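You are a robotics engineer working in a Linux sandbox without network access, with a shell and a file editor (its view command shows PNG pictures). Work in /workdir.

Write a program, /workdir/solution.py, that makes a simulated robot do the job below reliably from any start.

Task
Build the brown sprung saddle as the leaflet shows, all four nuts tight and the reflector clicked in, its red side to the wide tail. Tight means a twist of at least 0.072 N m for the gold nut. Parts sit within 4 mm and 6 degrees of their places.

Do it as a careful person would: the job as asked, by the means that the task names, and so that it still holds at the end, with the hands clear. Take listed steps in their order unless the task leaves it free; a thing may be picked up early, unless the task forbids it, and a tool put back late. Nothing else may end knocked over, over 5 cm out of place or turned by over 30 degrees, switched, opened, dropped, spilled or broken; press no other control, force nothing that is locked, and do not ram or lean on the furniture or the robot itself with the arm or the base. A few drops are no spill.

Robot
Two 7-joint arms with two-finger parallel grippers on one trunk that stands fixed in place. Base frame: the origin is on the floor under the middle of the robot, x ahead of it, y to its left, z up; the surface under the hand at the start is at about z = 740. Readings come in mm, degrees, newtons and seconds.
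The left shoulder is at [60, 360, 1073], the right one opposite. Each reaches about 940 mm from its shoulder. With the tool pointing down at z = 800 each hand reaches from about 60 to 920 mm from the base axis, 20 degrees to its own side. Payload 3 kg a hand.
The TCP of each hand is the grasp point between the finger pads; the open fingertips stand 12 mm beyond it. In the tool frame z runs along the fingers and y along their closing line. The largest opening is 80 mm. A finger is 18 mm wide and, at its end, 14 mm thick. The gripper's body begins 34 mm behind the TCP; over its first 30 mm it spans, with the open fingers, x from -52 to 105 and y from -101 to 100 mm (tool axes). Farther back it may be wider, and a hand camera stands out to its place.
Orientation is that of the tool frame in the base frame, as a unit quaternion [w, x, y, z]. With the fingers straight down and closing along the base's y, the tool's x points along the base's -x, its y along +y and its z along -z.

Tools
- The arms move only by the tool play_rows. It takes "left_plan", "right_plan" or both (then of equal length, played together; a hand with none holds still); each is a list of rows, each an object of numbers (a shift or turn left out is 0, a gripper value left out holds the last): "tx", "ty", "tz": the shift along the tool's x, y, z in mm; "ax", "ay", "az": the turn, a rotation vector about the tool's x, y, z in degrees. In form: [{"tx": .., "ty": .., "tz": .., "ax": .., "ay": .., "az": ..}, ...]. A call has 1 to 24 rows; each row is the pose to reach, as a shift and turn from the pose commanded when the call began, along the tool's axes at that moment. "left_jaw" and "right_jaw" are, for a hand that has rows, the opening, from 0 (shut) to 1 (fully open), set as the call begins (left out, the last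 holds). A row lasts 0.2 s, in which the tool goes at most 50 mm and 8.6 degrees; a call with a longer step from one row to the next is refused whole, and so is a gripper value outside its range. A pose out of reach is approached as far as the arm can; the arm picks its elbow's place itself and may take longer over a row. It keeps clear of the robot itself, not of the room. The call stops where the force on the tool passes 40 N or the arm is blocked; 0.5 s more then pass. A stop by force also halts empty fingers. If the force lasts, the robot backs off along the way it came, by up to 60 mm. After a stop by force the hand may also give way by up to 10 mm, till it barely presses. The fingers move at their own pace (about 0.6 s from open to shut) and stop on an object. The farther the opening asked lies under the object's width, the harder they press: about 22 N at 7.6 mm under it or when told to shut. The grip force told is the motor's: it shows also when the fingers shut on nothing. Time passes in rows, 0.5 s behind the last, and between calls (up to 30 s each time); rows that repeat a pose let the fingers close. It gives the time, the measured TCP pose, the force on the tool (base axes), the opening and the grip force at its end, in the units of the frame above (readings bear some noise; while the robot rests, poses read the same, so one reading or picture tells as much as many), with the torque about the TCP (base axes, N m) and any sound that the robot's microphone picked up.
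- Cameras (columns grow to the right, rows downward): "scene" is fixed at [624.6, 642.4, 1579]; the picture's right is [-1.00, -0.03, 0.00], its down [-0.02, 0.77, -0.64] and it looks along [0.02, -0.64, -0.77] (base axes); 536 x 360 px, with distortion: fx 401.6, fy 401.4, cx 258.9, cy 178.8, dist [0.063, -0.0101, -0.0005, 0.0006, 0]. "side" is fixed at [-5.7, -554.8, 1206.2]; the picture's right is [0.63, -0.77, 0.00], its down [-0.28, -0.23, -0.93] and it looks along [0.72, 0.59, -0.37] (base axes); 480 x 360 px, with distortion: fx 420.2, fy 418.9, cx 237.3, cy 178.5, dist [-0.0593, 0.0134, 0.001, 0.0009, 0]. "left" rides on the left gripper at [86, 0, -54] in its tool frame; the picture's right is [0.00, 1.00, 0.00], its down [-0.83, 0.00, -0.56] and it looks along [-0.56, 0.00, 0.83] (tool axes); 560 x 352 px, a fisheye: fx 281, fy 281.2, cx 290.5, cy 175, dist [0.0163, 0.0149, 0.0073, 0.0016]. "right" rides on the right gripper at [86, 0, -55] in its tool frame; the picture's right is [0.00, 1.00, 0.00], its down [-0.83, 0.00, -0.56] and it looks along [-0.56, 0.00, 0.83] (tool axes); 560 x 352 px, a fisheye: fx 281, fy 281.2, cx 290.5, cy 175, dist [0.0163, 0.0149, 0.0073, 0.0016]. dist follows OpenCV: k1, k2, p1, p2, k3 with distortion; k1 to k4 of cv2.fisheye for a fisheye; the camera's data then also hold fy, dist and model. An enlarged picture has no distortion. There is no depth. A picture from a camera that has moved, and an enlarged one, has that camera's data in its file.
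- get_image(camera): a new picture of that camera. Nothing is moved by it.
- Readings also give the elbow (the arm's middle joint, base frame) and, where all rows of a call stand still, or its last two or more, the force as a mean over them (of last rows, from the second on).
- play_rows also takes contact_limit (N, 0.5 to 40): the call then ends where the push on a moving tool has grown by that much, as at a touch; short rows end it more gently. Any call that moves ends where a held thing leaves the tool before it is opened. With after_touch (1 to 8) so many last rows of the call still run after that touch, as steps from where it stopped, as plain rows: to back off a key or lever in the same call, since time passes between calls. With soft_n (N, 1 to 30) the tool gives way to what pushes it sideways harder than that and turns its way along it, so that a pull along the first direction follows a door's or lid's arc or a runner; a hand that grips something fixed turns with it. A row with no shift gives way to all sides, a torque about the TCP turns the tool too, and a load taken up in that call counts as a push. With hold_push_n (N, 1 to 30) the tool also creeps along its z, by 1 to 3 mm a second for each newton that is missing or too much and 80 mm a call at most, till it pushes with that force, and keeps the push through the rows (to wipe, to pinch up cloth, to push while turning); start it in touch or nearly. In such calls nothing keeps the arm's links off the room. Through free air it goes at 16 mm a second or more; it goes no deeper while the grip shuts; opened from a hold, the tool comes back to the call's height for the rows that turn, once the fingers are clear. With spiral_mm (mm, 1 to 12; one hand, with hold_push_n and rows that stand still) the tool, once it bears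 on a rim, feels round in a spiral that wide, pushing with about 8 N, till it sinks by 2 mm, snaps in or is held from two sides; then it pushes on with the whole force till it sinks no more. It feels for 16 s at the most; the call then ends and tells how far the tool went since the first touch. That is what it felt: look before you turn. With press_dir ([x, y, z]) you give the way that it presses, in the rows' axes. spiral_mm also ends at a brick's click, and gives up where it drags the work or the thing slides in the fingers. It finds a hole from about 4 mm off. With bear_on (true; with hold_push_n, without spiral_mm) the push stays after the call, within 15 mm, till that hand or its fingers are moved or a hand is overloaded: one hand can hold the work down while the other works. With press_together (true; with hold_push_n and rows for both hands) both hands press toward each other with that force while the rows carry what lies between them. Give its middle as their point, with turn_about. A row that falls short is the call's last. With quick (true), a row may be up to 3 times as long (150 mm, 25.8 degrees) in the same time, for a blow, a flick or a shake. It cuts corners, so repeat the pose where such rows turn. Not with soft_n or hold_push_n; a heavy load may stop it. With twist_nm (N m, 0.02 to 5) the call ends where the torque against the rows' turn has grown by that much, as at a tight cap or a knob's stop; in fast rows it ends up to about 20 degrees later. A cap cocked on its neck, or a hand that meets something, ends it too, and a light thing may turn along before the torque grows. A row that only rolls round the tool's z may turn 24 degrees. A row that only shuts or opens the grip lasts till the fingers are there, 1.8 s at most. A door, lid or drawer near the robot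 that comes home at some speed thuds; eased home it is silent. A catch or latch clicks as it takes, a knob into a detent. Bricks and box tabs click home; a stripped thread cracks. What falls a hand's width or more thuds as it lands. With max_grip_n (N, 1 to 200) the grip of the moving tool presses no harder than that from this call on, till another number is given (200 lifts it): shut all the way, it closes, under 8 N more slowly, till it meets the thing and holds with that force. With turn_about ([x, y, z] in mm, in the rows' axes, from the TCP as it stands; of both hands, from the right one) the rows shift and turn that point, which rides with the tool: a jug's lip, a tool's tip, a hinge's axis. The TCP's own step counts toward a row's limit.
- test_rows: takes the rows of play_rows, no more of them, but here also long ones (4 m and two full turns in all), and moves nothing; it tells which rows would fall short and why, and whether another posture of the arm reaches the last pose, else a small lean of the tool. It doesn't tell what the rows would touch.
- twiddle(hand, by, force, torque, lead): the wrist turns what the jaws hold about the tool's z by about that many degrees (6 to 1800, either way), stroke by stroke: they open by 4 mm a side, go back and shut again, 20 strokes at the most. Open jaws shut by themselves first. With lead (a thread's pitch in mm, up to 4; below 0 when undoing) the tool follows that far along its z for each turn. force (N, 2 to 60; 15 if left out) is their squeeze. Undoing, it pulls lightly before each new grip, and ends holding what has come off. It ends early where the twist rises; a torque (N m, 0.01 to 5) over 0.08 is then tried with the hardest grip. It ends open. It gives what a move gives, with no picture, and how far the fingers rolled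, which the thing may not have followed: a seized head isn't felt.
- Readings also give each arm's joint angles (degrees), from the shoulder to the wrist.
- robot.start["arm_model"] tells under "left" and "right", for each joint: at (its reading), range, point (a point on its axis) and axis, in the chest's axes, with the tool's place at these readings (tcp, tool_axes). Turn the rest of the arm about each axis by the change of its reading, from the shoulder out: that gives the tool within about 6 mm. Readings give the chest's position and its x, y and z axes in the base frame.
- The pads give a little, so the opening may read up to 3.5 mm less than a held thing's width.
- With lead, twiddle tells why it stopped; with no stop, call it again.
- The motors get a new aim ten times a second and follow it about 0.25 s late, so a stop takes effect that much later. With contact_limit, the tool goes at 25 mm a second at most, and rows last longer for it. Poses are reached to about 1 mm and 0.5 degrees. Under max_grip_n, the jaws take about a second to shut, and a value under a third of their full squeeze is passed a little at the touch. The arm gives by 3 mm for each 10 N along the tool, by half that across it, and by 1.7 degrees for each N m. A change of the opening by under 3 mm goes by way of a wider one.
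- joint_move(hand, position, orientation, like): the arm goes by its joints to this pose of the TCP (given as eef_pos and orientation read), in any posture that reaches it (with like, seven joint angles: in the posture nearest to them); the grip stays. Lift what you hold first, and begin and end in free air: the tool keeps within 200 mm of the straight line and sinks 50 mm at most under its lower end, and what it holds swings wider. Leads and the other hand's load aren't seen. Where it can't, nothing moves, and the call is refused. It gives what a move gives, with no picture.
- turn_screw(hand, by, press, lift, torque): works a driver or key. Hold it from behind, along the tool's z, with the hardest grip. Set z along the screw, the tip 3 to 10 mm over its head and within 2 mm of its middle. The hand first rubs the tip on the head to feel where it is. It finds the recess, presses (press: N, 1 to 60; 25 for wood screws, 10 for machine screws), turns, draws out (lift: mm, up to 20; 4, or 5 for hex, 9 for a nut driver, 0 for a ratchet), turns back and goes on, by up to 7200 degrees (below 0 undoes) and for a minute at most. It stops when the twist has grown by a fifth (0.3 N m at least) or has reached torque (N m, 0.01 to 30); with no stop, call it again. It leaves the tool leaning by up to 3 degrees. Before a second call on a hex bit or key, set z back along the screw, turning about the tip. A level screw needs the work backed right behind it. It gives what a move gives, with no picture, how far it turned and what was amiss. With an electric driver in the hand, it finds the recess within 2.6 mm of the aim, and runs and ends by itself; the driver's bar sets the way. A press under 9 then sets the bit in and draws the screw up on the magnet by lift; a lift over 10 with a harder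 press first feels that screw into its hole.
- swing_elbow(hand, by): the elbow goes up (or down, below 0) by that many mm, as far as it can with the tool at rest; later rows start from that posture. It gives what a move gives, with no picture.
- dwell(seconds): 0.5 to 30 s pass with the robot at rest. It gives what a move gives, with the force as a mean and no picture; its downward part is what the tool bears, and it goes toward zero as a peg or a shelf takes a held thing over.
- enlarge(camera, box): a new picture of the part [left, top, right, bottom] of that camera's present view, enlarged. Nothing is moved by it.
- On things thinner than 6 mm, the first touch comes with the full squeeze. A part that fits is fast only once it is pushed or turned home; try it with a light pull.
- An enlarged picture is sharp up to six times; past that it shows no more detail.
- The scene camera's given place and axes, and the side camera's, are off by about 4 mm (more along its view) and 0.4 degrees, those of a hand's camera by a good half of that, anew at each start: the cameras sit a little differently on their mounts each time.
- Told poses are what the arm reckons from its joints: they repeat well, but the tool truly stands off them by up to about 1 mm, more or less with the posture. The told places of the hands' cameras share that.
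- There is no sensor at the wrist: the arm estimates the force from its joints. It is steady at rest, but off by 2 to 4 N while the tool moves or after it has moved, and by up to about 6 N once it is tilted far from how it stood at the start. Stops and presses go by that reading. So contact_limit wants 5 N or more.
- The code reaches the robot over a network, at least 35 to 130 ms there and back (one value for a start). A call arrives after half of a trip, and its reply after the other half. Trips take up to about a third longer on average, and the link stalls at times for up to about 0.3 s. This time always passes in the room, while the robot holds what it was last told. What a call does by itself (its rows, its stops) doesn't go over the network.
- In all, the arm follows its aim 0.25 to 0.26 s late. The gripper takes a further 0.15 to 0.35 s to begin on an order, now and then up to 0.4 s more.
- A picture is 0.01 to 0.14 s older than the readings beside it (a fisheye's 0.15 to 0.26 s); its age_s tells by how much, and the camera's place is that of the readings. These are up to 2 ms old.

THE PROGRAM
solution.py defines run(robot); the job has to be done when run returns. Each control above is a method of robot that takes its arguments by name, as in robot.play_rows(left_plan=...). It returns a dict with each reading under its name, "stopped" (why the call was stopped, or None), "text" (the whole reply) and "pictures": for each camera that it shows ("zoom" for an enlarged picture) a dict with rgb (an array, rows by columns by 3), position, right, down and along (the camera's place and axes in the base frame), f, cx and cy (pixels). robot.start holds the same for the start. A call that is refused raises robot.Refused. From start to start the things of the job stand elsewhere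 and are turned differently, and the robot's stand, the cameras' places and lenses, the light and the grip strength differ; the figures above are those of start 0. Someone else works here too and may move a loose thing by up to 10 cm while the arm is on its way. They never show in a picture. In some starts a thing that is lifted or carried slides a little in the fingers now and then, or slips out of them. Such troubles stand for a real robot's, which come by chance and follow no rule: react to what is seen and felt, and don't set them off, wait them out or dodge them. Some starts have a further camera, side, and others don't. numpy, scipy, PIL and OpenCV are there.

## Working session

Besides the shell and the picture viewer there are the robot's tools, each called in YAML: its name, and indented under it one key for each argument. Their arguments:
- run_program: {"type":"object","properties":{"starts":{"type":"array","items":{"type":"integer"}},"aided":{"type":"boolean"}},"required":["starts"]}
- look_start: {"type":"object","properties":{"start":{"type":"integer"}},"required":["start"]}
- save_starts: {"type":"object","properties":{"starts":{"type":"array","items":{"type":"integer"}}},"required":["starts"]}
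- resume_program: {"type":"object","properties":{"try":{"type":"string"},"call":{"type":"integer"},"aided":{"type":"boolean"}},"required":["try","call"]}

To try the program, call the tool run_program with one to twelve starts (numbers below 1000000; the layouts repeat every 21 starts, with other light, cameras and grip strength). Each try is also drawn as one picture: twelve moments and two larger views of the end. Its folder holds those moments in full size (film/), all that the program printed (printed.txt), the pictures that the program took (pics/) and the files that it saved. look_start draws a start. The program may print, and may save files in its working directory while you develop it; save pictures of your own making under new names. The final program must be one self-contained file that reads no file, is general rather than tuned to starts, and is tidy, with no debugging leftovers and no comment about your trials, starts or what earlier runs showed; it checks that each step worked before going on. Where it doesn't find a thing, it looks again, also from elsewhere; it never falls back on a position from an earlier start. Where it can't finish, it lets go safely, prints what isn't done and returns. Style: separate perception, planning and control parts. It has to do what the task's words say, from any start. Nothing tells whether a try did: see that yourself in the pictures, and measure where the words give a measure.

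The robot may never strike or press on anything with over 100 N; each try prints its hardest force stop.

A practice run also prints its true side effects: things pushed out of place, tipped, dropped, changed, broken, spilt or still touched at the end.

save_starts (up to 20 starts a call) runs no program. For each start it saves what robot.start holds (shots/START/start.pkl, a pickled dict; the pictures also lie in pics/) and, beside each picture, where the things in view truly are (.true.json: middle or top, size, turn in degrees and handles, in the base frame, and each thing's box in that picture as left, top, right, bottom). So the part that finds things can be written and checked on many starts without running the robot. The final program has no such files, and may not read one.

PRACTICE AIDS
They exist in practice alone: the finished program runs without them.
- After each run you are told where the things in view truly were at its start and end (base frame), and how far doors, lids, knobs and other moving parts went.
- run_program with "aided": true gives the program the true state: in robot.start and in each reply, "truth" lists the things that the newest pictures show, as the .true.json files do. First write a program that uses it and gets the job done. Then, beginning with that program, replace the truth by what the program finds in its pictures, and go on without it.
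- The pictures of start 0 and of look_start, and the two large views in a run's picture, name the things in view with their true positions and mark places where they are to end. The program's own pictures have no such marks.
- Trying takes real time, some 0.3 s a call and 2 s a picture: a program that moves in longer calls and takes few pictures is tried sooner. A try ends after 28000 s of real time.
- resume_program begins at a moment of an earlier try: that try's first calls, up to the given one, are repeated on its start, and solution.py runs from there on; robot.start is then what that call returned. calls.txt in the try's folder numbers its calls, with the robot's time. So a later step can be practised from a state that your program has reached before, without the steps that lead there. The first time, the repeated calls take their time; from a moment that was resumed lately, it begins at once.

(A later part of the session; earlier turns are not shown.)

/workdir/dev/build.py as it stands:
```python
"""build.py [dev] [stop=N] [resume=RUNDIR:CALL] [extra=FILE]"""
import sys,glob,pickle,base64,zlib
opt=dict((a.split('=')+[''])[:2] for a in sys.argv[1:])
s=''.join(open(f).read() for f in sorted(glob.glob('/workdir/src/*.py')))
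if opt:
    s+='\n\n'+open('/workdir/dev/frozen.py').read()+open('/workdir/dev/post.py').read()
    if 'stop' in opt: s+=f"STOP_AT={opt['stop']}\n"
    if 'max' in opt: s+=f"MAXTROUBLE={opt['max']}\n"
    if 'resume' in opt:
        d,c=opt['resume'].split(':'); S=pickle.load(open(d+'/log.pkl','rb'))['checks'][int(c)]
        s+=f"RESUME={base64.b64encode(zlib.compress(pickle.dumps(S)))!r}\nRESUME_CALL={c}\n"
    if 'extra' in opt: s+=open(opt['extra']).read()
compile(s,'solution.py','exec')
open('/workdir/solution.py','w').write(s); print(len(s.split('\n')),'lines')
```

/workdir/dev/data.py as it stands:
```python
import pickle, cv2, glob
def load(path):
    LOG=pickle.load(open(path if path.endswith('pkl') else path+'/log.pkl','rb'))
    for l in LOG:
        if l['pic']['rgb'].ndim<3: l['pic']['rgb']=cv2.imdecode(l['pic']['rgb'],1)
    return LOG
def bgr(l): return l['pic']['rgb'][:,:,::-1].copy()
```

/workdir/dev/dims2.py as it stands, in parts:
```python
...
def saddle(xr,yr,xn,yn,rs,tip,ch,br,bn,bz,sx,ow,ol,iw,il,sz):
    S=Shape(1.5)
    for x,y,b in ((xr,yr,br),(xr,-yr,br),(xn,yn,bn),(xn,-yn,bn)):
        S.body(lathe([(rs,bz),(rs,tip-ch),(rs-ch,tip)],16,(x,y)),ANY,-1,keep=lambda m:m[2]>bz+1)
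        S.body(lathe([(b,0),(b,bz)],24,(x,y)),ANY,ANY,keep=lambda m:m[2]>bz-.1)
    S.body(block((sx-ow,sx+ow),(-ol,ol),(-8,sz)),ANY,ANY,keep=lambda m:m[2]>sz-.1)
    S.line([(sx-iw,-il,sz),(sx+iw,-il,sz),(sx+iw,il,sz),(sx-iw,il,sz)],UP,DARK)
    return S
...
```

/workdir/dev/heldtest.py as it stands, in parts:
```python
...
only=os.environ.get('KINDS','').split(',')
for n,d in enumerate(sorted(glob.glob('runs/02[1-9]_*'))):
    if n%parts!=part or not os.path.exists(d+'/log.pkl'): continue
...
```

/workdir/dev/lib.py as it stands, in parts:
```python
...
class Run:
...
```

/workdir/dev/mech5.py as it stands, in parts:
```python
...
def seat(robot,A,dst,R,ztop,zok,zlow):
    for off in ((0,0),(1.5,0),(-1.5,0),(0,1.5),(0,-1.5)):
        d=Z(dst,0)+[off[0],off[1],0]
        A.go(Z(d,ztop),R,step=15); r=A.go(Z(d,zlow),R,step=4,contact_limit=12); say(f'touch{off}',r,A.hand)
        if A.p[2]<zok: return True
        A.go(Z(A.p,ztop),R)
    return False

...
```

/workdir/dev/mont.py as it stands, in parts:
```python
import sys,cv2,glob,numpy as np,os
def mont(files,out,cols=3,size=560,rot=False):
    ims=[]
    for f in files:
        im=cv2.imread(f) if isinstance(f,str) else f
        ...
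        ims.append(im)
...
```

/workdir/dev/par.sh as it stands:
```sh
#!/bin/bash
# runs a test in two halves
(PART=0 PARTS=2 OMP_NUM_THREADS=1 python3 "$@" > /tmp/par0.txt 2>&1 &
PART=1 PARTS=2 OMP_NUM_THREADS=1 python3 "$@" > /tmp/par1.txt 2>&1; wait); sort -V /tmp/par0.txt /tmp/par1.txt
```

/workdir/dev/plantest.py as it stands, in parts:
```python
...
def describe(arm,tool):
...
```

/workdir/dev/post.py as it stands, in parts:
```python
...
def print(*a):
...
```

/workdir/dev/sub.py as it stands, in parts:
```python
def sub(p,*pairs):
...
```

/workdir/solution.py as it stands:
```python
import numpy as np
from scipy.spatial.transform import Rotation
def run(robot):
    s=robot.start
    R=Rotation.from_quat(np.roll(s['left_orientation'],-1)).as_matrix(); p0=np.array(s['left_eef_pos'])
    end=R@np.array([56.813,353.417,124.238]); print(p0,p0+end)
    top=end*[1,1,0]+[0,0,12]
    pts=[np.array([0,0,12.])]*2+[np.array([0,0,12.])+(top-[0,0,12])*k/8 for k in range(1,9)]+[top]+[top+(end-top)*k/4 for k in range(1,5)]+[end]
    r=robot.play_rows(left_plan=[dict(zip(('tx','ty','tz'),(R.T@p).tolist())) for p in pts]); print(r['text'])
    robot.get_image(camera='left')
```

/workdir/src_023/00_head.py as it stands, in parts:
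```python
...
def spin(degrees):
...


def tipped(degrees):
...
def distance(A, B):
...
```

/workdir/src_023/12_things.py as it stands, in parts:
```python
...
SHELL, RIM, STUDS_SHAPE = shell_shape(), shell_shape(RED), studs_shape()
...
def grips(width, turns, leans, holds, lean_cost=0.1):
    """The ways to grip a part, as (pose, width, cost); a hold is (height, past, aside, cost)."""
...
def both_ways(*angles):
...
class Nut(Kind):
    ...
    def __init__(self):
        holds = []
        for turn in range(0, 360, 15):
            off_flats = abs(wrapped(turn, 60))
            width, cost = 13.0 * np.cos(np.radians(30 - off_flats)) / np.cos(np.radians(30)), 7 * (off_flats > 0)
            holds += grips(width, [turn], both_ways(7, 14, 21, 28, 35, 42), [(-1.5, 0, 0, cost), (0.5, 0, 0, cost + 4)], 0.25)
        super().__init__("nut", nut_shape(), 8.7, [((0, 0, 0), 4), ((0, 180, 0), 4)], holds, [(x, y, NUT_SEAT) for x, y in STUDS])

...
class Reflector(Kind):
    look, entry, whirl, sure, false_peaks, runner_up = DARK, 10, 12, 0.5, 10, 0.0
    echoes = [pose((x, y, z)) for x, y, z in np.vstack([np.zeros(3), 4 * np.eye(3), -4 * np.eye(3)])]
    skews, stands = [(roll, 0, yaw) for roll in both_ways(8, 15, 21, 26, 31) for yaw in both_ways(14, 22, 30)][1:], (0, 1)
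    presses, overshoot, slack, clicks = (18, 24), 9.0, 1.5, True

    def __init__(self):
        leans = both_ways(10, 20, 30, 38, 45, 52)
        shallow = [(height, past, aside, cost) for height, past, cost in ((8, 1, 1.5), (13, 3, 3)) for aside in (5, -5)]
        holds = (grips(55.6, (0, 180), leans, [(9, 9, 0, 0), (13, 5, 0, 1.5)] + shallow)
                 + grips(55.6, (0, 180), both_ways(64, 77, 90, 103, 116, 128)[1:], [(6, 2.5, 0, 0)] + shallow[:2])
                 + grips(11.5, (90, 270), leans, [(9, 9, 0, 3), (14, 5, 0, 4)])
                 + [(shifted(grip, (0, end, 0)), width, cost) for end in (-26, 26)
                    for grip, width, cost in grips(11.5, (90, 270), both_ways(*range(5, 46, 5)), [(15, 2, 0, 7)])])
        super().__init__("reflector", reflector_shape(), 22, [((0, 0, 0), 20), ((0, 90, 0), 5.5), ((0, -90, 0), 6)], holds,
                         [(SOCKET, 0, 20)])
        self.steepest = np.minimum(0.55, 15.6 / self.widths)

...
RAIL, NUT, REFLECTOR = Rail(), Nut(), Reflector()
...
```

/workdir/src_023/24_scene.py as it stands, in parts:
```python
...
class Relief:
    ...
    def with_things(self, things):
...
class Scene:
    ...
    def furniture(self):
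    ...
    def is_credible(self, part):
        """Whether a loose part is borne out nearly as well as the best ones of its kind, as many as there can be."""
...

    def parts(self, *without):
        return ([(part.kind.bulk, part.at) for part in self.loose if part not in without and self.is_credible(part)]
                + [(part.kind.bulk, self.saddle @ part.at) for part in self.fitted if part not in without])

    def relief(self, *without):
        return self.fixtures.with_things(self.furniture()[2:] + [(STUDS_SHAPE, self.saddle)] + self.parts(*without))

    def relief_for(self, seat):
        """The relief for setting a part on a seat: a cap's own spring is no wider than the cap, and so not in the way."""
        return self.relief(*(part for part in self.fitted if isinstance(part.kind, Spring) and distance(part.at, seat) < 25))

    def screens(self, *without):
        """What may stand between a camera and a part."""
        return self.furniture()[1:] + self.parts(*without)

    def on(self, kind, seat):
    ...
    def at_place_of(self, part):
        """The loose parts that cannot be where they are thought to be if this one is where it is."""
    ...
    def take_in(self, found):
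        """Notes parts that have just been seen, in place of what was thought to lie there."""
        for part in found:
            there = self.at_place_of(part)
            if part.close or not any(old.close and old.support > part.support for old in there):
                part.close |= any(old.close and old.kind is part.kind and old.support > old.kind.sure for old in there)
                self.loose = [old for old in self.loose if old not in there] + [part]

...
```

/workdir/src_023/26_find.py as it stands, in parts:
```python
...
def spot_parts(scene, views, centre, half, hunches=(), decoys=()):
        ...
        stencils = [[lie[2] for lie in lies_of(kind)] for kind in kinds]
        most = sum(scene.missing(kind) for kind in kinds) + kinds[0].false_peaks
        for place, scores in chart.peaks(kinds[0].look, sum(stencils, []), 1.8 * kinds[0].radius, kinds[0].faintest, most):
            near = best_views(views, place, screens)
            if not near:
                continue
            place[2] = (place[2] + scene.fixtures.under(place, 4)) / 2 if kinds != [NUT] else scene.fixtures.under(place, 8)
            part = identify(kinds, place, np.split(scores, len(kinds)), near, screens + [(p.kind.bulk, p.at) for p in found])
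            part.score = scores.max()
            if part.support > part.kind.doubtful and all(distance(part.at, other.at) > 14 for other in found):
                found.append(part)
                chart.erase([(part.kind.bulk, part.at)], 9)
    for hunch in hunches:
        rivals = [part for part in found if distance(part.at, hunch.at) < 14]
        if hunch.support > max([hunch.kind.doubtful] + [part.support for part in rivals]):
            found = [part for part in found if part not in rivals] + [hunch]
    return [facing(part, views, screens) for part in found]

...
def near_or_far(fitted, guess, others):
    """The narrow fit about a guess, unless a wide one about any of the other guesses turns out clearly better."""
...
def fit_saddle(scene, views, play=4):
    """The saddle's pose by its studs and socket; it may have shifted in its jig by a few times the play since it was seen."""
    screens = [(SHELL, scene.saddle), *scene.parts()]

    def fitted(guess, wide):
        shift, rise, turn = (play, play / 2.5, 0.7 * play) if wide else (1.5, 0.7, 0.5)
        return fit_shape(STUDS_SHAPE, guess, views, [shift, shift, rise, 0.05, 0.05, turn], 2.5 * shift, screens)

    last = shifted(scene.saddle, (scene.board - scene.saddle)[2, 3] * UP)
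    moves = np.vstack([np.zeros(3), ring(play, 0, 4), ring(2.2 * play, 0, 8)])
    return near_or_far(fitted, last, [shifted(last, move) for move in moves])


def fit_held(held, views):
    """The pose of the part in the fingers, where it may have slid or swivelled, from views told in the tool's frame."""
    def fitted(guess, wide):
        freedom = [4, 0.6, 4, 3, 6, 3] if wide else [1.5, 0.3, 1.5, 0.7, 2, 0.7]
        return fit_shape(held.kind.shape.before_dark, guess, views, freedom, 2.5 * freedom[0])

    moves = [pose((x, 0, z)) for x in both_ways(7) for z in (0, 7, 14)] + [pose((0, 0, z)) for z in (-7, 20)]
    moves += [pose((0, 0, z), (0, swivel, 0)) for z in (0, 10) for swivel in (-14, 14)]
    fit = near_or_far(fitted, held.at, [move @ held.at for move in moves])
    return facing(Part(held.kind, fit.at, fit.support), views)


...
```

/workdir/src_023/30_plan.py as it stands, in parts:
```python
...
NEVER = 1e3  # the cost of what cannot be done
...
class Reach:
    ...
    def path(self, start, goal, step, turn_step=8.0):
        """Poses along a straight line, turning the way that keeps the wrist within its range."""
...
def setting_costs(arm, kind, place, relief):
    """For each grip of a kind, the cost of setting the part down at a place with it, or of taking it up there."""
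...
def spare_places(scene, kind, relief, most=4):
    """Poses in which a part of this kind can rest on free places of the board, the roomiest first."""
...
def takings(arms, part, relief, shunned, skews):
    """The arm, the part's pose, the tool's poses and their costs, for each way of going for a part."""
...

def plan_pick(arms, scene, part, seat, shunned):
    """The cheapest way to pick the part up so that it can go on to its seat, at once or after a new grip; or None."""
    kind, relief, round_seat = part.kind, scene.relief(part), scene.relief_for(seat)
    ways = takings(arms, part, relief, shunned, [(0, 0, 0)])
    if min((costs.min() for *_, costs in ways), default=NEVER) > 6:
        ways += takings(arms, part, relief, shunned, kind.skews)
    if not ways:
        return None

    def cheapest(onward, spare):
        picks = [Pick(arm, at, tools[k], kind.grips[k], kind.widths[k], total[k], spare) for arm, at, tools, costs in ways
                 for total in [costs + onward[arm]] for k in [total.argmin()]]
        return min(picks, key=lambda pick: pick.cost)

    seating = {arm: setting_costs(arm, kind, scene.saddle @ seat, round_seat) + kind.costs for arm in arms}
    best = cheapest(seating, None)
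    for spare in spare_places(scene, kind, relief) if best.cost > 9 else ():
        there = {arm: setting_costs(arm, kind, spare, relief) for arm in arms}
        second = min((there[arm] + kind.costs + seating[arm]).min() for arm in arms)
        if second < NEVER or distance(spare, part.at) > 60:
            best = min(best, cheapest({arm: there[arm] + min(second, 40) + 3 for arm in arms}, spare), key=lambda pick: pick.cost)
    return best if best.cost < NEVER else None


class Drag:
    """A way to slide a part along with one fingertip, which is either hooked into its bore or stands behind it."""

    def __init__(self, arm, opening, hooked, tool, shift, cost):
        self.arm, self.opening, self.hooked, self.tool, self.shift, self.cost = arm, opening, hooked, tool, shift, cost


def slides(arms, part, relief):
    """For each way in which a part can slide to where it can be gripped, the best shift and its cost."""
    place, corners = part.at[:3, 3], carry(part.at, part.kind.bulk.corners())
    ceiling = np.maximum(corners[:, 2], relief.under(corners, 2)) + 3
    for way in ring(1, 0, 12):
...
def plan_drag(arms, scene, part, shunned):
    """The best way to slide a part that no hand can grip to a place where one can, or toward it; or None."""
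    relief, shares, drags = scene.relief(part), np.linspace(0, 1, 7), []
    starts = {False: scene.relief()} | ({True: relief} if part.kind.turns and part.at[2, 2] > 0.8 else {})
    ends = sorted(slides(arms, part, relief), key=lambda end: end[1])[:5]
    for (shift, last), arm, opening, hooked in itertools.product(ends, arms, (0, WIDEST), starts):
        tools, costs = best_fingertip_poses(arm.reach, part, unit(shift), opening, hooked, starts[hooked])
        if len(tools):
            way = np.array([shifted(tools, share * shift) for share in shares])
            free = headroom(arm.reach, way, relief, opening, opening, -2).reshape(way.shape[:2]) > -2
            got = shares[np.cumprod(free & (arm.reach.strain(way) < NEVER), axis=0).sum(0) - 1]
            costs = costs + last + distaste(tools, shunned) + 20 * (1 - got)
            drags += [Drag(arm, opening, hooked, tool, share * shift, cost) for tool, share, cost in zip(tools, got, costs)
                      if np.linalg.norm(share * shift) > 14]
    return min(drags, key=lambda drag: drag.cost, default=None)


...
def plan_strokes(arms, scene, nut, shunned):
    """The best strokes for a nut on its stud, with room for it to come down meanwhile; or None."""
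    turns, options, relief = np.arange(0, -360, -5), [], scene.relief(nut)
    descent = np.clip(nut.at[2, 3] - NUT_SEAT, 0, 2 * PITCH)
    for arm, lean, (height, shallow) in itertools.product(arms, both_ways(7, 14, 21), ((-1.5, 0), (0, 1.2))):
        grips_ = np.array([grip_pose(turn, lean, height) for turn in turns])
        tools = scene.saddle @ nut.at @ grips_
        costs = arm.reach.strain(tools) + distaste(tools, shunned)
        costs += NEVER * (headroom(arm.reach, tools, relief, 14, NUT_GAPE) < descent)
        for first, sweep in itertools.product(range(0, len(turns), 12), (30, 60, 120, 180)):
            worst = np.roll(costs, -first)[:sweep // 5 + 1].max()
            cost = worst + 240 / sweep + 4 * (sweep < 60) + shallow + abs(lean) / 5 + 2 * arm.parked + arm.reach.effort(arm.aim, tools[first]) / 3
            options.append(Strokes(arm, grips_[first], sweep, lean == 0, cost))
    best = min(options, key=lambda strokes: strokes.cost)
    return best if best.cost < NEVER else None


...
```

```bash
cd /workdir && cat > /tmp/e1.py <<'EOF'
import sys; sys.path.insert(0,'dev')
from sub import sub
sub('24_scene.py',
('''    def parts(self, *without):
        return ([(part.kind.bulk, part.at) for part in self.loose if part not in without and self.is_credible(part)]
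''','''    def doubtful(self):
        return [part for part in self.loose if not self.is_credible(part)]

    def parts(self, *without):
        return ([(part.kind.bulk, part.at) for part in self.loose if part not in without]
'''),
('''    def relief(self, *without):
        return self.fixtures.with_things(self.furniture()[2:] + [(STUDS_SHAPE, self.saddle)] + self.parts(*without))
''','''    def relief(self, *without):
        """The heights of all that may be there."""
        return self.fixtures.with_things(self.furniture()[2:] + [(STUDS_SHAPE, self.saddle)] + self.parts(*without))

    def firm_relief(self, *without):
        """The heights of all that is most likely there."""
        return self.relief(*without, *self.doubtful())
'''),
('''        return self.relief(*(part for part in self.fitted if isinstance(part.kind, Spring) and distance(part.at, seat) < 25))
''','''        return self.firm_relief(*(part for part in self.fitted if isinstance(part.kind, Spring) and distance(part.at, seat) < 25))
'''),
('''self.furniture()[1:] + self.parts(*without)
''','''self.furniture()[1:] + self.parts(*without, *self.doubtful())
'''),
('''        for part in found:
            there = self.at_place_of(part)
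            if part.close or not any(old.close and old.support > part.support for old in there):
''','''        for part in sorted(found, key=lambda part: (part.close, part.support)):
            there = self.at_place_of(part)
            firm = [old for old in there if old.close or (old.kind is part.kind and distance(old.at, part.at) < 6)]
            if part.close or all(old.support <= part.support for old in firm):
'''))
sub('26_find.py',
('''[(SHELL, scene.saddle), *scene.parts()]''','''[(SHELL, scene.saddle), *scene.parts(*scene.doubtful())]'''),
('''            part.score = scores.max()
''',''),
('''    fit = near_or_far(fitted, held.at, [move @ held.at for move in moves])
''','''    phases = range(45, 360, 45) if isinstance(held.kind, Spring) else ()
    fit = near_or_far(fitted, held.at, [move @ held.at for move in moves] + [held.at @ spin(phase) for phase in phases])
'''))
sub('30_plan.py',
('''def plan_pick(arms, scene, part, seat, shunned):
    """The cheapest way to pick the part up so that it can go on to its seat, at once or after a new grip; or None."""
    kind, relief, round_seat = part.kind, scene.relief(part), scene.relief_for(seat)
''','''def cheapest_pick(arms, scene, part, seat, shunned, relief):
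    """The cheapest way to pick the part up so that it can go on to its seat, at once or after a new grip; or None."""
    kind, round_seat = part.kind, scene.relief_for(seat)
'''),
('''    return best if best.cost < NEVER else None


class Drag:''','''    return best if best.cost < NEVER else None


def plan_pick(arms, scene, part, seat, shunned):
    """The way to pick the part up, or None; even what may not be there is given room, unless that costs too much."""
    wary = cheapest_pick(arms, scene, part, seat, shunned, scene.relief(part))
    near = any(other is not part and distance(other.at, part.at) < 200 for other in scene.doubtful())
    if not near or (wary and wary.cost < 12):
        return wary
    bold = cheapest_pick(arms, scene, part, seat, shunned, scene.firm_relief(part))
    return wary if wary and (not bold or wary.cost < bold.cost + 8) else bold


class Drag:'''),
('''    relief, shares, drags = scene.relief(part), np.linspace(0, 1, 7), []
    starts = {False: scene.relief()}''','''    relief, shares, drags = scene.firm_relief(part), np.linspace(0, 1, 7), []
    starts = {False: scene.firm_relief()}'''),
('''    turns, options, relief = np.arange(0, -360, -5), [], scene.relief(nut)''','''    turns, options, relief = np.arange(0, -360, -5), [], scene.firm_relief(nut)'''),
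('''((-1.5, 0), (0, 1.2))''','''((-0.9, 0), (0.3, 1.2))'''))
sub('12_things.py',
('''[(-1.5, 0, 0, cost), (0.5, 0, 0, cost + 4)]''','''[(-0.9, 0, 0, cost), (0.5, 0, 0, cost + 4)]'''),
('''for yaw in both_ways(14, 22, 30)][1:], (0, 1)''','''for yaw in both_ways(14, 22, 30)][1:], (0, 1, 2)'''),
('''[(15, 2, 0, 7)])])
''','''[(15, 2, 0, 7)])]
                 + [(tipped(side) @ grip, width, cost) for side in (90, -90) for grip, width, cost
                    in grips(40, (90, 270), both_ways(10, 20, 30, 40), [(0, 2.5, 0, 2), (0, 0, 0, 4)])])
'''))
EOF
python3 /tmp/e1.py && python3 dev/build.py && cat > /tmp/t1.py <<'EOF'
import sys,time; sys.path.insert(0,'dev')
from lib import *
R=Run('023_start21')
from plantest import describe
for k,l in enumerate(R.log):
    if l['f']=='plan_pick' and l['by']!='likeliest':
        e=R[k]; a=e['args']
        if a[2].kind not in (REFLECTOR,NUT): continue
        t0=time.time(); r=plan_pick(*a); o=e['out']
        f=lambda r:'NONE' if r is None else f"{r.arm.name} cost {r.cost:.1f} w {r.width:.0f} [{describe(r.arm,r.tool)}] spare {None if r.spare is None else r.spare[:3,2]}"
        print(k,l['call'],a[2].kind.name,a[2].at[:3,3],f(o),'->',f(r),f'{time.time()-t0:.1f}s',len(a[1].doubtful()))
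EOF
python3 /tmp/t1.py
```

```text
2059 lines
115 251 nut [ 698.69 -244.71  767.57] right cost 1.2 w 13 [lean 1 turn 17 str 571] spare None -> right cost 16.2 w 13 [lean 1 turn 17 str 571] spare None 1.2s 11
154 454 nut [ 751.92 -245.23  768.17] right cost 1.5 w 13 [lean 1 turn 171 str 623] spare None -> right cost 16.5 w 13 [lean 1 turn 171 str 623] spare None 1.2s 11
180 587 nut [ 699.28 -189.47  768.15] right cost 2.5 w 13 [lean 2 turn 60 str 584] spare None -> right cost 17.5 w 13 [lean 2 turn 60 str 584] spare None 1.1s 11
205 742 nut [ 751.44 -190.14  767.04] right cost 1.7 w 13 [lean 3 turn 94 str 629] spare None -> right cost 16.7 w 13 [lean 3 turn 94 str 629] spare None 1.1s 11
214 753 nut [ 751.04 -190.45  767.86] right cost 1.8 w 13 [lean 2 turn 149 str 632] spare None -> right cost 16.8 w 13 [lean 2 turn 149 str 632] spare None 1.1s 11
263 940 reflector [ 784.47 -162.31  756.55] NONE -> right cost 67.3 w 40 [lean 4 turn 81 str 657] spare [0.5  0.87 0.  ] 6.7s 10
275 950 reflector [ 804.53 -162.85  756.19] NONE -> right cost 63.6 w 40 [lean 10 turn 66 str 668] spare [-0.5   0.87  0.  ] 6.6s 10
287 959 reflector [ 811.13 -146.93  755.81] NONE -> right cost 66.5 w 40 [lean 27 turn 72 str 658] spare [0.5  0.87 0.  ] 6.7s 10
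306 967 reflector [ 810.7 -148.   756.8] NONE -> right cost 64.8 w 40 [lean 19 turn 73 str 666] spare [0. 1. 0.] 3.3s 9
362 1044 reflector [ 798.08 -169.41  756.89] NONE -> right cost 63.9 w 40 [lean 10 turn 69 str 659] spare [0. 1. 0.] 3.3s 7
380 1063 reflector [ 785.22 -175.97  757.26] NONE -> right cost 65.7 w 56 [lean 2 turn 142 str 660] spare [ 0.87 -0.5   0.  ] 3.3s 5
409 1111 reflector [ 795.66 -154.72  756.5 ] NONE -> right cost 67.2 w 56 [lean 12 turn 145 str 705] spare [ 1. -0.  0.] 6.8s 5
417 1121 reflector [ 798.33 -172.46  757.85] NONE -> right cost 62.9 w 56 [lean 2 turn 138 str 685] spare [-0.5   0.87  0.  ] 3.4s 4
425 1130 reflector [ 813.21 -161.25  756.53] NONE -> right cost 63.1 w 56 [lean 6 turn 106 str 709] spare [-0.87  0.5   0.  ] 3.3s 4
433 1139 reflector [ 824.85 -138.27  760.31] NONE -> right cost 63.2 w 56 [lean 2 turn 109 str 712] spare [-0.87  0.5   0.  ] 5.2s 4
442 1149 reflector [ 816.93 -152.97  756.9 ] NONE -> right cost 59.7 w 56 [lean 1 turn 109 str 703] spare [ 1. -0.  0.] 5.1s 6
451 1158 reflector [ 783.74 -172.56  757.74] NONE -> right cost 62.9 w 56 [lean 2 turn 99 str 666] spare [-0.87  0.5   0.  ] 5.3s 5
487 1224 reflector [ 768.75 -151.14  757.32] NONE -> right cost 62.7 w 56 [lean 35 turn -90 str 640] spare [-0.87  0.5   0.  ] 2.6s 3
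496 1233 reflector [ 793.68 -151.21  756.14] NONE -> right cost 65.3 w 56 [lean 11 turn 129 str 695] spare [0.87 0.5  0.  ] 5.5s 4
```

```bash
cd /workdir && sed -i "s/runs\/02\[1-9\]_\*/runs\/02[2-9]_*/" dev/heldtest.py && time KINDS="wide spring,slim spring" dev/par.sh dev/heldtest.py fit_held | awk '{print}' | cut -c1-150
```

```text
022_start1 14 held wide spring 0.71->0.72 [ 0.    0.   -0.01] 0.0 t2.7 | near 0.72 far 0.72 apart 0.0 0
022_start1 23 held wide spring 0.73->0.73 [ 0.01 -0.01 -0.01] 0.0 t2.1 | near 0.73 far 0.72 apart 0.0 0
022_start1 33 held slim spring 0.73->0.73 [-0.02 -0.01  0.02] 0.1 t1.9 | near 0.73 far 0.74 apart 0.1 0
022_start1 42 held slim spring 0.69->0.69 [ 0.03  0.01 -0.02] 0.0 t1.9 | near 0.69 far 0.69 apart 0.1 0
022_start11 14 held wide spring 0.60->0.58 [-0.02  0.08 -0.1 ] 0.5 t2.5 | near 0.58 far 0.61 apart 1.2 1
022_start11 25 held wide spring 0.59->0.59 [ 0.01 -0.    0.  ] 0.0 t2.3 | near 0.59 far 0.60 apart 0.1 0
022_start11 35 held slim spring 0.68->0.67 [ 0.03 -0.   -0.02] 0.0 t2.4 | near 0.67 far 0.69 apart 0.1 0
022_start11 44 held slim spring 0.64->0.64 [-0.    0.01 -0.01] 0.0 t2.3 | near 0.64 far 0.67 apart 1.4 0
023_start4 16 held wide spring 0.70->0.70 [-0.01  0.    0.01] 0.0 t2.7 | near 0.70 far 0.70 apart 0.0 0
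023_start4 34 held wide spring 0.49->0.70 [ 0.45  0.1  -3.57] 2.9 t2.7 | near 0.48 far 0.70 apart 3.6 3
023_start4 44 held slim spring 0.72->0.72 [-0. -0.  0.] 0.0 t2.1 | near 0.72 far 0.72 apart 0.1 0
023_start4 53 held slim spring 0.73->0.73 [-0.01 -0.    0.01] 0.0 t2.4 | near 0.73 far 0.73 apart 0.0 0
023_start12 14 held wide spring 0.66->0.66 [-0. -0.  0.] 0.0 t2.0 | near 0.66 far 0.66 apart 0.1 0
023_start12 24 held wide spring 0.48->0.70 [ 3.98 -0.02 -2.35] 6.9 t2.0 | near 0.47 far 0.70 apart 4.2 8
023_start12 26 held wide spring 0.48->0.70 [ 4.46 -0.08 -2.4 ] 5.4 t2.1 | near 0.48 far 0.70 apart 5.0 5
023_start12 28 held wide spring 0.48->0.69 [ 5.64 -0.41 -3.62] 1.5 t2.2 | near 0.48 far 0.69 apart 5.9 2
023_start12 30 held wide spring 0.48->0.69 [ 5.53 -0.6  -3.61] 1.5 t2.1 | near 0.49 far 0.69 apart 7.4 1
023_start12 39 held wide spring 0.66->0.65 [-0.01  0.    0.  ] 0.0 t1.9 | near 0.52 far 0.65 apart 5.4 2
023_start12 41 held wide spring 0.67->0.67 [ 0.   -0.01 -0.01] 0.0 t2.1 | near 0.67 far 0.68 apart 0.1 0
023_start12 51 held slim spring 0.67->0.66 [ 0.02 -0.   -0.02] 0.0 t1.9 | near 0.66 far 0.67 apart 0.2 0
023_start12 60 held slim spring 0.67->0.66 [ 0.02 -0.01 -0.02] 0.0 t1.9 | near 0.66 far 0.67 apart 0.0 0
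023_start13 14 held wide spring 0.72->0.73 [ 0.01  0.   -0.01] 0.0 t3.2 | near 0.73 far 0.73 apart 0.1 0
023_start13 23 held wide spring 0.65->0.65 [-0.02 -0.    0.02] 0.0 t2.8 | near 0.65 far 0.65 apart 1.0 0
023_start13 33 held slim spring 0.72->0.72 [-0.01 -0.01  0.  ] 0.0 t2.8 | near 0.72 far 0.72 apart 0.0 0
023_start13 42 held slim spring 0.72->0.72 [-0.01 -0.02  0.01] 0.0 t3.0 | near 0.72 far 0.71 apart 0.3 0
023_start14 14 held wide spring 0.52->0.67 [ 0.57 -0.23 -1.04] 2.2 t2.1 | near 0.52 far 0.67 apart 1.2 2
023_start14 24 held wide spring 0.65->0.66 [ 0.05  0.02 -0.03] 0.0 t2.1 | near 0.66 far 0.65 apart 0.1 0
023_start14 34 held slim spring 0.65->0.65 [-0.    0.   -0.01] 0.0 t2.2 | near 0.65 far 0.68 apart 1.0 0
023_start14 43 held slim spring 0.69->0.69 [0. 0. 0.] 0.0 t2.2 | near 0.69 far 0.70 apart 0.0 0
023_start16 14 held wide spring 0.66->0.66 [ 0.02 -0.03 -0.05] 0.2 t3.0 | near 0.66 far 0.66 apart 0.1 0
023_start16 23 held wide spring 0.66->0.65 [ 0.07  0.01 -0.08] 0.1 t2.4 | near 0.65 far 0.68 apart 1.1 0
023_start16 33 held slim spring 0.67->0.67 [0.   0.01 0.  ] 0.0 t2.3 | near 0.67 far 0.68 apart 0.2 0
023_start16 42 held slim spring 0.65->0.65 [ 0.01 -0.   -0.  ] 0.0 t2.3 | near 0.65 far 0.66 apart 0.0 0
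023_start17 14 held wide spring 0.64->0.64 [-0.02  0.    0.01] 0.1 t2.4 | near 0.64 far 0.64 apart 0.1 0
023_start17 36 held wide spring 0.57->0.57 [ 0.06 -0.   -0.1 ] 0.3 t2.4 | near 0.57 far 0.58 apart 0.3 1
023_start17 46 held slim spring 0.67->0.67 [ 0.01  0.   -0.01] 0.0 t2.4 | near 0.67 far 0.67 apart 0.0 0
023_start17 56 held slim spring 0.62->0.62 [ 0.  0. -0.] 0.0 t2.3 | near 0.62 far 0.62 apart 0.1 0
023_start18 15 held wide spring 0.57->0.57 [0. 0. 0.] 0.0 t2.5 | near 0.57 far 0.58 apart 0.0 0
023_start18 24 held wide spring 0.55->0.56 [ 0.  0. -0.] 0.0 t2.2 | near 0.56 far 0.57 apart 0.6 0
023_start18 34 held slim spring 0.58->0.58 [ 0. -0.  0.] 0.0 t2.1 | near 0.58 far 0.58 apart 0.0 0
023_start18 43 held slim spring 0.69->0.68 [ 0.02 -0.   -0.02] 0.0 t2.4 | near 0.68 far 0.70 apart 1.0 0
023_start21 14 held wide spring 0.69->0.69 [0.   0.01 0.  ] 0.0 t2.4 | near 0.69 far 0.68 apart 0.2 0
023_start21 29 held wide spring 0.66->0.66 [ 0.02 -0.   -0.02] 0.0 t2.4 | near 0.66 far 0.68 apart 1.1 1
023_start21 39 held slim spring 0.58->0.58 [-0.12  0.03  0.05] 0.1 t3.0 | near 0.58 far 0.59 apart 0.1 1
023_start21 48 held slim spring 0.58->0.58 [-0.02 -0.01  0.02] 0.1 t1.9 | near 0.58 far 0.58 apart 0.2 0
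023_start24 15 held wide spring 0.64->0.64 [-0.03  0.    0.02] 0.0 t2.6 | near 0.64 far 0.64 apart 0.0 0
023_start24 24 held wide spring 0.62->0.62 [-0.05 -0.01  0.08] 0.1 t2.0 | near 0.62 far 0.64 apart 1.2 0
023_start24 34 held slim spring 0.66->0.66 [-0.03 -0.    0.02] 0.0 t2.0 | near 0.66 far 0.66 apart 0.0 0
023_start24 43 held slim spring 0.67->0.67 [-0.   -0.    0.01] 0.1 t2.5 | near 0.67 far 0.67 apart 0.1 0
023_start26 14 held wide spring 0.67->0.66 [ 0.06 -0.   -0.1 ] 0.1 t2.1 | near 0.66 far 0.69 apart 1.0 0
023_start26 23 held wide spring 0.66->0.64 [-0.06  0.    0.13] 0.3 t2.3 | near 0.64 far 0.67 apart 1.5 1
023_start26 33 held slim spring 0.73->0.73 [-0.02 -0.    0.01] 0.0 t2.1 | near 0.73 far 0.73 apart 0.2 0
023_start26 42 held slim spring 0.67->0.66 [-0.23  0.    0.26] 0.1 t2.3 | near 0.66 far 0.73 apart 1.1 1
023_start31 14 held wide spring 0.68->0.67 [-0.04 -0.02  0.03] 0.1 t2.4 | near 0.67 far 0.68 apart 1.4 0
023_start31 28 held wide spring 0.62->0.62 [-0.02 -0.01  0.02] 0.0 t1.9 | near 0.62 far 0.68 apart 1.1 0
023_start31 38 held slim spring 0.69->0.69 [ 0.02  0.   -0.01] 0.1 t2.0 | near 0.69 far 0.69 apart 0.0 0
023_start31 47 held slim spring 0.69->0.69 [ 0.06  0.   -0.06] 0.0 t2.1 | near 0.69 far 0.70 apart 0.9 1
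023_start40 14 held wide spring 0.59->0.59 [ 0.03 -0.   -0.02] 0.0 t2.5 | near 0.59 far 0.59 apart 0.1 0
023_start40 23 held wide spring 0.66->0.66 [-0.03 -0.    0.02] 0.0 t2.3 | near 0.66 far 0.66 apart 0.2 0
023_start40 25 held wide spring 0.62->0.63 [-0.01  0.    0.  ] 0.0 t2.7 | near 0.63 far 0.63 apart 0.0 0
023_start40 35 held slim spring 0.42->0.62 [ 2.59  0.01 -1.27] 5.4 t2.1 | near 0.46 far 0.62 apart 3.6 7
023_start40 44 held slim spring 0.62->0.62 [-0.01  0.    0.  ] 0.0 t2.7 | near 0.62 far 0.63 apart 0.0 0
real	1m15.358s
user	2m25.670s
sys	0m0.797s
```

```bash
cd /workdir && cat dev/frozen.py | head -50; cat > /tmp/t2.py <<'EOF'
import sys,time; sys.path.insert(0,'dev')
from lib import *
R=Run('023_start21')
from plantest import describe
e=R[115]; arms,sc,part,seat,sh=e['args']
kind=part.kind
for rel in (sc.relief(part),sc.firm_relief(part)):
    w=takings(arms,part,rel,sh,[(0,0,0)]); print([c.min() for *_,c in w])
print([ (setting_costs(a,kind,sc.saddle@seat,sc.relief_for(seat))+kind.costs).min() for a in arms], seat[:3,3],[ (p.kind.name,p.at[:3,3]) for p in sc.fitted])
e=R[263]; arms,sc,part,seat,sh=e['args']; kind=part.kind
rel=sc.firm_relief(part)
w=takings(arms,part,rel,sh,[(0,0,0)]); print([c.min() for *_,c in w])
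seating={arm: setting_costs(arm, kind, sc.saddle @ seat, sc.relief_for(seat)) + kind.costs for arm in arms}
print([s.min() for s in seating.values()])
for spare in spare_places(sc,kind,rel):
    there = {arm: setting_costs(arm, kind, spare, rel) for arm in arms}
    second = min((there[arm] + kind.costs + seating[arm]).min() for arm in arms)
    first=min((c+there[a]).min() for a,_,_,c in w)
    if first<NEVER: print(spare[:3,3],spare[:3,2],spare[:3,0],round(second,1),round(first,1))
EOF
python3 /tmp/t2.py
```

```text
PICS={}
def _shapes():
    d={n:globals()[n] for n in ('SHELL','RIM','STUDS_SHAPE','WORK_BOARD','LEAFLET')}
    for k in KINDS: d[k.name+'.shape']=k.shape; d[k.name+'.bulk']=k.bulk
    return d
_HANDS={}
def freeze(o):
    if isinstance(o,(list,tuple)): return type(o)(freeze(x) for x in o)
    if isinstance(o,dict): return {k:freeze(v) for k,v in o.items()}
    if isinstance(o,Kind): return {'@':'kind','name':o.name}
    if isinstance(o,Shape):
        for n,s in _shapes().items():
            if s is o: return {'@':'shape','name':n}
        return {'@':'hand','opening':_HANDS.get(id(o),80)}
    if isinstance(o,View):
        p=o.picture
        if '#' not in p:
            p['#']=len(PICS); PICS[p['#']]=dict(p,rgb=cv2.imencode('.jpg',p['rgb'],[cv2.IMWRITE_JPEG_QUALITY,96,cv2.IMWRITE_JPEG_SAMPLING_FACTOR,0x111111])[1])
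        return {'@':'view','frame':o.frame,'pic':p['#'],'screens':freeze(o.screens)}
    if isinstance(o,Scene): return {'@':'scene',**freeze({k:getattr(o,k) for k in('board','saddle','leaflet','loose','fitted')})}
    if isinstance(o,Arm): return {'@':'arm',**freeze({k:v for k,v in vars(o).items() if k not in('robot','camera')})}
    if type(o).__name__ in('Part','Fit','Pick','Strokes','Reach','Drag'): return {'@':'obj','cls':type(o).__name__,**freeze(vars(o))}
    if isinstance(o,Relief): return None
    return o
def thaw(o,pics=None):
    if isinstance(o,(list,tuple)): return type(o)(thaw(x,pics) for x in o)
    if not isinstance(o,dict): return o
    t=o.get('@'); d={k:thaw(v,pics) for k,v in o.items() if k!='@'}
    if t is None: return d
    if t=='kind': return [k for k in KINDS if k.name==d['name']][0]
    if t=='shape': return _shapes()[d['name']]
    if t=='hand': return hand_shape(d['opening'])
    if t=='view':
        p=pics[d['pic']]
        if p['rgb'].ndim<3: p['rgb']=cv2.imdecode(p['rgb'],1)
        return View(d['frame'],p,d['screens'])
    if t=='scene':
        s=Scene(d['board'],d['leaflet']); vars(s).update(d); return s
    x=object.__new__(Arm if t=='arm' else globals()[d.pop('cls')]); vars(x).update(d); return x
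[np.float64(41.22150847454382), np.float64(15.183952303182226)]
[np.float64(41.22150847454382), np.float64(15.183952303182226)]
[np.float64(0.9511263590186196), np.float64(1.048242553273235)] [-60.  55.  63.] [('wide spring', array([-60.,  55.,  23.])), ('wide spring', array([-60., -55.,  23.])), ('slim spring', array([58., 33., 23.])), ('slim spring', array([ 58., -33.,  23.])), ('large cap', array([-60.,  55.,  47.])), ('large cap', array([-60., -55.,  47.])), ('small cap', array([58., 33., 47.])), ('small cap', array([ 58., -33.,  47.])), ('rail frame', array([-1.,  0., 56.]))]
[]
[np.float64(0.02082948220213741), np.float64(0.31552683977799434)]Traceback (most recent call last):
  File "/tmp/t2.py", line 18, in <module>
    first=min((c+there[a]).min() for a,_,_,c in w)
ValueError: min() iterable argument is empty
```

```bash
cd /workdir && sed -i 's|        t0=time.time(); r=plan_pick(\*a)|        a=list(a); a[2]=min(a[1].loose,key=lambda p:distance(p.at,a[2].at))\n        t0=time.time(); r=plan_pick(*a)|' /tmp/t1.py && python3 /tmp/t1.py; cat > /tmp/t2.py <<'EOF'
import sys,time; sys.path.insert(0,'dev')
from lib import *
R=Run('023_start21')
from plantest import describe
e=R[263]; arms,sc,part,seat,sh=e['args']; kind=part.kind
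part=min(sc.loose,key=lambda p:distance(p.at,part.at))
rel=sc.firm_relief(part)
w=takings(arms,part,rel,sh,[(0,0,0)]); print([c.min() for *_,c in w])
seating={arm: setting_costs(arm, kind, sc.saddle @ seat, sc.relief_for(seat)) + kind.costs for arm in arms}
print([s.min() for s in seating.values()])
for spare in spare_places(sc,kind,rel):
    there = {arm: setting_costs(arm, kind, spare, rel) for arm in arms}
    second = min((there[arm] + kind.costs + seating[arm]).min() for arm in arms)
    first=min((c+there[a]).min() for a,_,_,c in w)
    if first<NEVER: print(spare[:3,3],spare[:3,2],spare[:3,0],round(second,1),round(first,1))
EOF
python3 /tmp/t2.py
```

```text
115 251 nut [ 698.69 -244.71  767.57] right cost 1.2 w 13 [lean 1 turn 17 str 571] spare None -> right cost 1.2 w 13 [lean 1 turn 17 str 571] spare None 0.4s 11
154 454 nut [ 751.92 -245.23  768.17] right cost 1.5 w 13 [lean 1 turn 171 str 623] spare None -> right cost 1.5 w 13 [lean 1 turn 171 str 623] spare None 0.4s 11
180 587 nut [ 699.28 -189.47  768.15] right cost 2.5 w 13 [lean 2 turn 60 str 584] spare None -> right cost 2.5 w 13 [lean 2 turn 60 str 584] spare None 0.3s 11
205 742 nut [ 751.44 -190.14  767.04] right cost 1.7 w 13 [lean 3 turn 94 str 629] spare None -> right cost 2.7 w 13 [lean 3 turn -26 str 629] spare None 0.3s 11
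214 753 nut [ 751.04 -190.45  767.86] right cost 1.8 w 13 [lean 2 turn 149 str 632] spare None -> right cost 1.8 w 13 [lean 2 turn 149 str 632] spare None 0.3s 11
263 940 reflector [ 784.47 -162.31  756.55] NONE -> right cost 53.4 w 40 [lean 8 turn 89 str 680] spare [0.5  0.87 0.  ] 5.5s 10
275 950 reflector [ 804.53 -162.85  756.19] NONE -> right cost 49.2 w 40 [lean 1 turn 80 str 688] spare [-0.5   0.87  0.  ] 5.3s 10
287 959 reflector [ 811.13 -146.93  755.81] NONE -> right cost 53.3 w 40 [lean 7 turn 86 str 685] spare [0.87 0.5  0.  ] 6.8s 10
306 967 reflector [ 810.7 -148.   756.8] NONE -> right cost 50.2 w 40 [lean 1 turn 86 str 698] spare [0. 1. 0.] 3.8s 9
362 1044 reflector [ 798.08 -169.41  756.89] NONE -> right cost 48.9 w 40 [lean 10 turn 69 str 659] spare [0. 1. 0.] 2.5s 7
380 1063 reflector [ 785.22 -175.97  757.26] NONE -> right cost 54.5 w 40 [lean 2 turn 82 str 662] spare [0.5  0.87 0.  ] 4.1s 5
409 1111 reflector [ 795.66 -154.72  756.5 ] NONE -> right cost 53.3 w 40 [lean 1 turn 85 str 683] spare [0. 1. 0.] 6.1s 5
417 1121 reflector [ 798.33 -172.46  757.85] NONE -> right cost 50.1 w 56 [lean 2 turn 138 str 685] spare [-0.5   0.87  0.  ] 2.9s 4
425 1130 reflector [ 813.21 -161.25  756.53] NONE -> right cost 48.5 w 56 [lean 5 turn 137 str 681] spare [-0.87  0.5   0.  ] 2.5s 4
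433 1139 reflector [ 824.85 -138.27  760.31] NONE -> right cost 53.5 w 56 [lean 2 turn 139 str 712] spare [-0.87  0.5   0.  ] 5.4s 4
442 1149 reflector [ 816.93 -152.97  756.9 ] NONE -> right cost 50.3 w 56 [lean 1 turn 139 str 703] spare [ 1. -0.  0.] 5.5s 6
451 1158 reflector [ 783.74 -172.56  757.74] NONE -> right cost 56.6 w 56 [lean 15 turn 107 str 657] spare [-0.87  0.5   0.  ] 6.3s 5
487 1224 reflector [ 768.75 -151.14  757.32] NONE -> right cost 50.6 w 56 [lean 23 turn 127 str 691] spare [ 0.87 -0.5   0.  ] 4.1s 3
496 1233 reflector [ 793.68 -151.21  756.14] NONE -> right cost 51.0 w 56 [lean 11 turn 129 str 695] spare [0.87 0.5  0.  ] 6.9s 4
[]
[np.float64(0.02082948220213741), np.float64(0.31552683977799434)]Traceback (most recent call last):
  File "/tmp/t2.py", line 14, in <module>
    first=min((c+there[a]).min() for a,_,_,c in w)
ValueError: min() iterable argument is empty
```

```bash
cd /workdir && python3 -c "
import sys; sys.path.insert(0,'dev')
from lib import *
R=Run('023_start21'); print(list(R.checks))
" && ls runs | tail -15
```

```text
[23, 44, 86, 108, 128, 149, 169, 190, 225, 246, 450, 583, 738, 926]
022_start1
022_start11
023_start12
023_start13
023_start14
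023_start16
023_start17
023_start18
023_start21
023_start24
023_start26
023_start31
023_start4
023_start40
024_start12
```

```bash
cd /workdir && python3 dev/build.py dev resume=runs/023_start21:926
```

```text
2207 lines
```

resume_program:
  try: "023_start21"
  call: 926
  aided: true

```text
start 21: the program ran to its end; ended at 3324 s after 576 calls; force stops 0; side effects: none; picture: runs/025_start21/film.png
truly, at the start (base frame, mm): wide coil spring middle [593.0, 236.0, 775.0], turned -177.0 degrees; large spring cap middle [641.0, 168.0, 761.0], turned -73.0 degrees; wide coil spring middle [557.0, 320.0, 775.0], turned -168.0 degrees; large spring cap middle [625.0, 298.0, 758.0], turned 167.0 degrees; slim coil spring middle [633.0, -316.0, 775.0], turned 6.0 degrees; small spring cap middle [862.0, -226.0, 749.0], turned -54.0 degrees; slim coil spring middle [629.0, -222.0, 775.0], turned 28.0 degrees; small spring cap middle [551.0, -338.0, 758.0], turned 81.0 degrees; rail frame middle [765.0, 245.0, 770.0], turned -90.0 degrees; gold nut middle [700.0, -190.0, 768.0], turned -90.0 degrees; gold nut middle [700.0, -245.0, 768.0], turned -73.0 degrees; gold nut middle [752.0, -190.0, 768.0], turned -56.0 degrees; gold nut middle [752.0, -245.0, 768.0], turned -39.0 degrees; tail reflector middle [808.0, -170.0, 772.0], turned -119.0 degrees; brown saddle middle [690.0, 0.0, 825.0], turned -90.0 degrees; saddle work board middle [690.0, 0.0, 777.0], turned -90.0 degrees
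truly, at the end (base frame, mm): wide coil spring middle [638.0, 60.0, 853.0], turned 177.0 degrees; large spring cap middle [628.0, -50.0, 877.0], turned -79.0 degrees; wide coil spring middle [628.0, -49.0, 853.0], turned -173.0 degrees; large spring cap middle [638.0, 60.0, 877.0], turned 163.0 degrees; slim coil spring middle [752.0, 28.0, 853.0], turned 1.0 degrees; small spring cap middle [747.0, -38.0, 877.0], turned -58.0 degrees; slim coil spring middle [746.0, -37.0, 853.0], turned 38.0 degrees; small spring cap middle [752.0, 28.0, 877.0], turned 76.0 degrees; rail frame middle [690.0, 1.0, 892.0], turned -95.0 degrees; gold nut middle [753.0, 28.0, 893.0], turned -47.0 degrees; gold nut middle [637.0, 60.0, 893.0], turned -46.0 degrees; gold nut middle [747.0, -38.0, 893.0], turned -44.0 degrees; gold nut middle [628.0, -50.0, 893.0], turned -81.0 degrees; tail reflector middle [594.0, -300.0, 757.0], turned 180.0 degrees; brown saddle middle [692.0, 0.0, 825.0], turned -95.0 degrees; saddle work board middle [690.0, 0.0, 777.0], turned -90.0 degrees
[1106] reflector: no grip suits its seat
[1243] reflector: no grip suits its seat
[1325] reflector: no grip suits its seat
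[1415] reflector: no grip suits its seat
  self._go(arm, goal, opening, rest)
    ~~~~~~~~^^^^^^^^^^^^^^^^^^^^^^^^^^
  File "solution.py", line 1668, in _go
    if arm.follow(corners, opening, rest):
       ~~~~~~~~~~^^^^^^^^^^^^^^^^^^^^^^^^
  File "solution.py", line 1584, in follow
    return self.play(poses + corners[-1:] * rest, opening)
           ~~~~~~~~~^^^^^^^^^^^^^^^^^^^^^^^^^^^^^^^^^^^^^^
  File "solution.py", line 1568, in play
    reply = self.robot.play_rows(**{f"{self.name}_plan": rows_for(self.aim, some)}, **jaw, **limits)
  File "solution.py", line 2118, in call
    if DEV['calls']>1500: raise RuntimeError('too many calls')
                          ^^^^^^^^^^^^^^^^^^^^^^^^^^^^^^^^^^^^
RuntimeError: too many calls

calls 1501 time 3320.5
```

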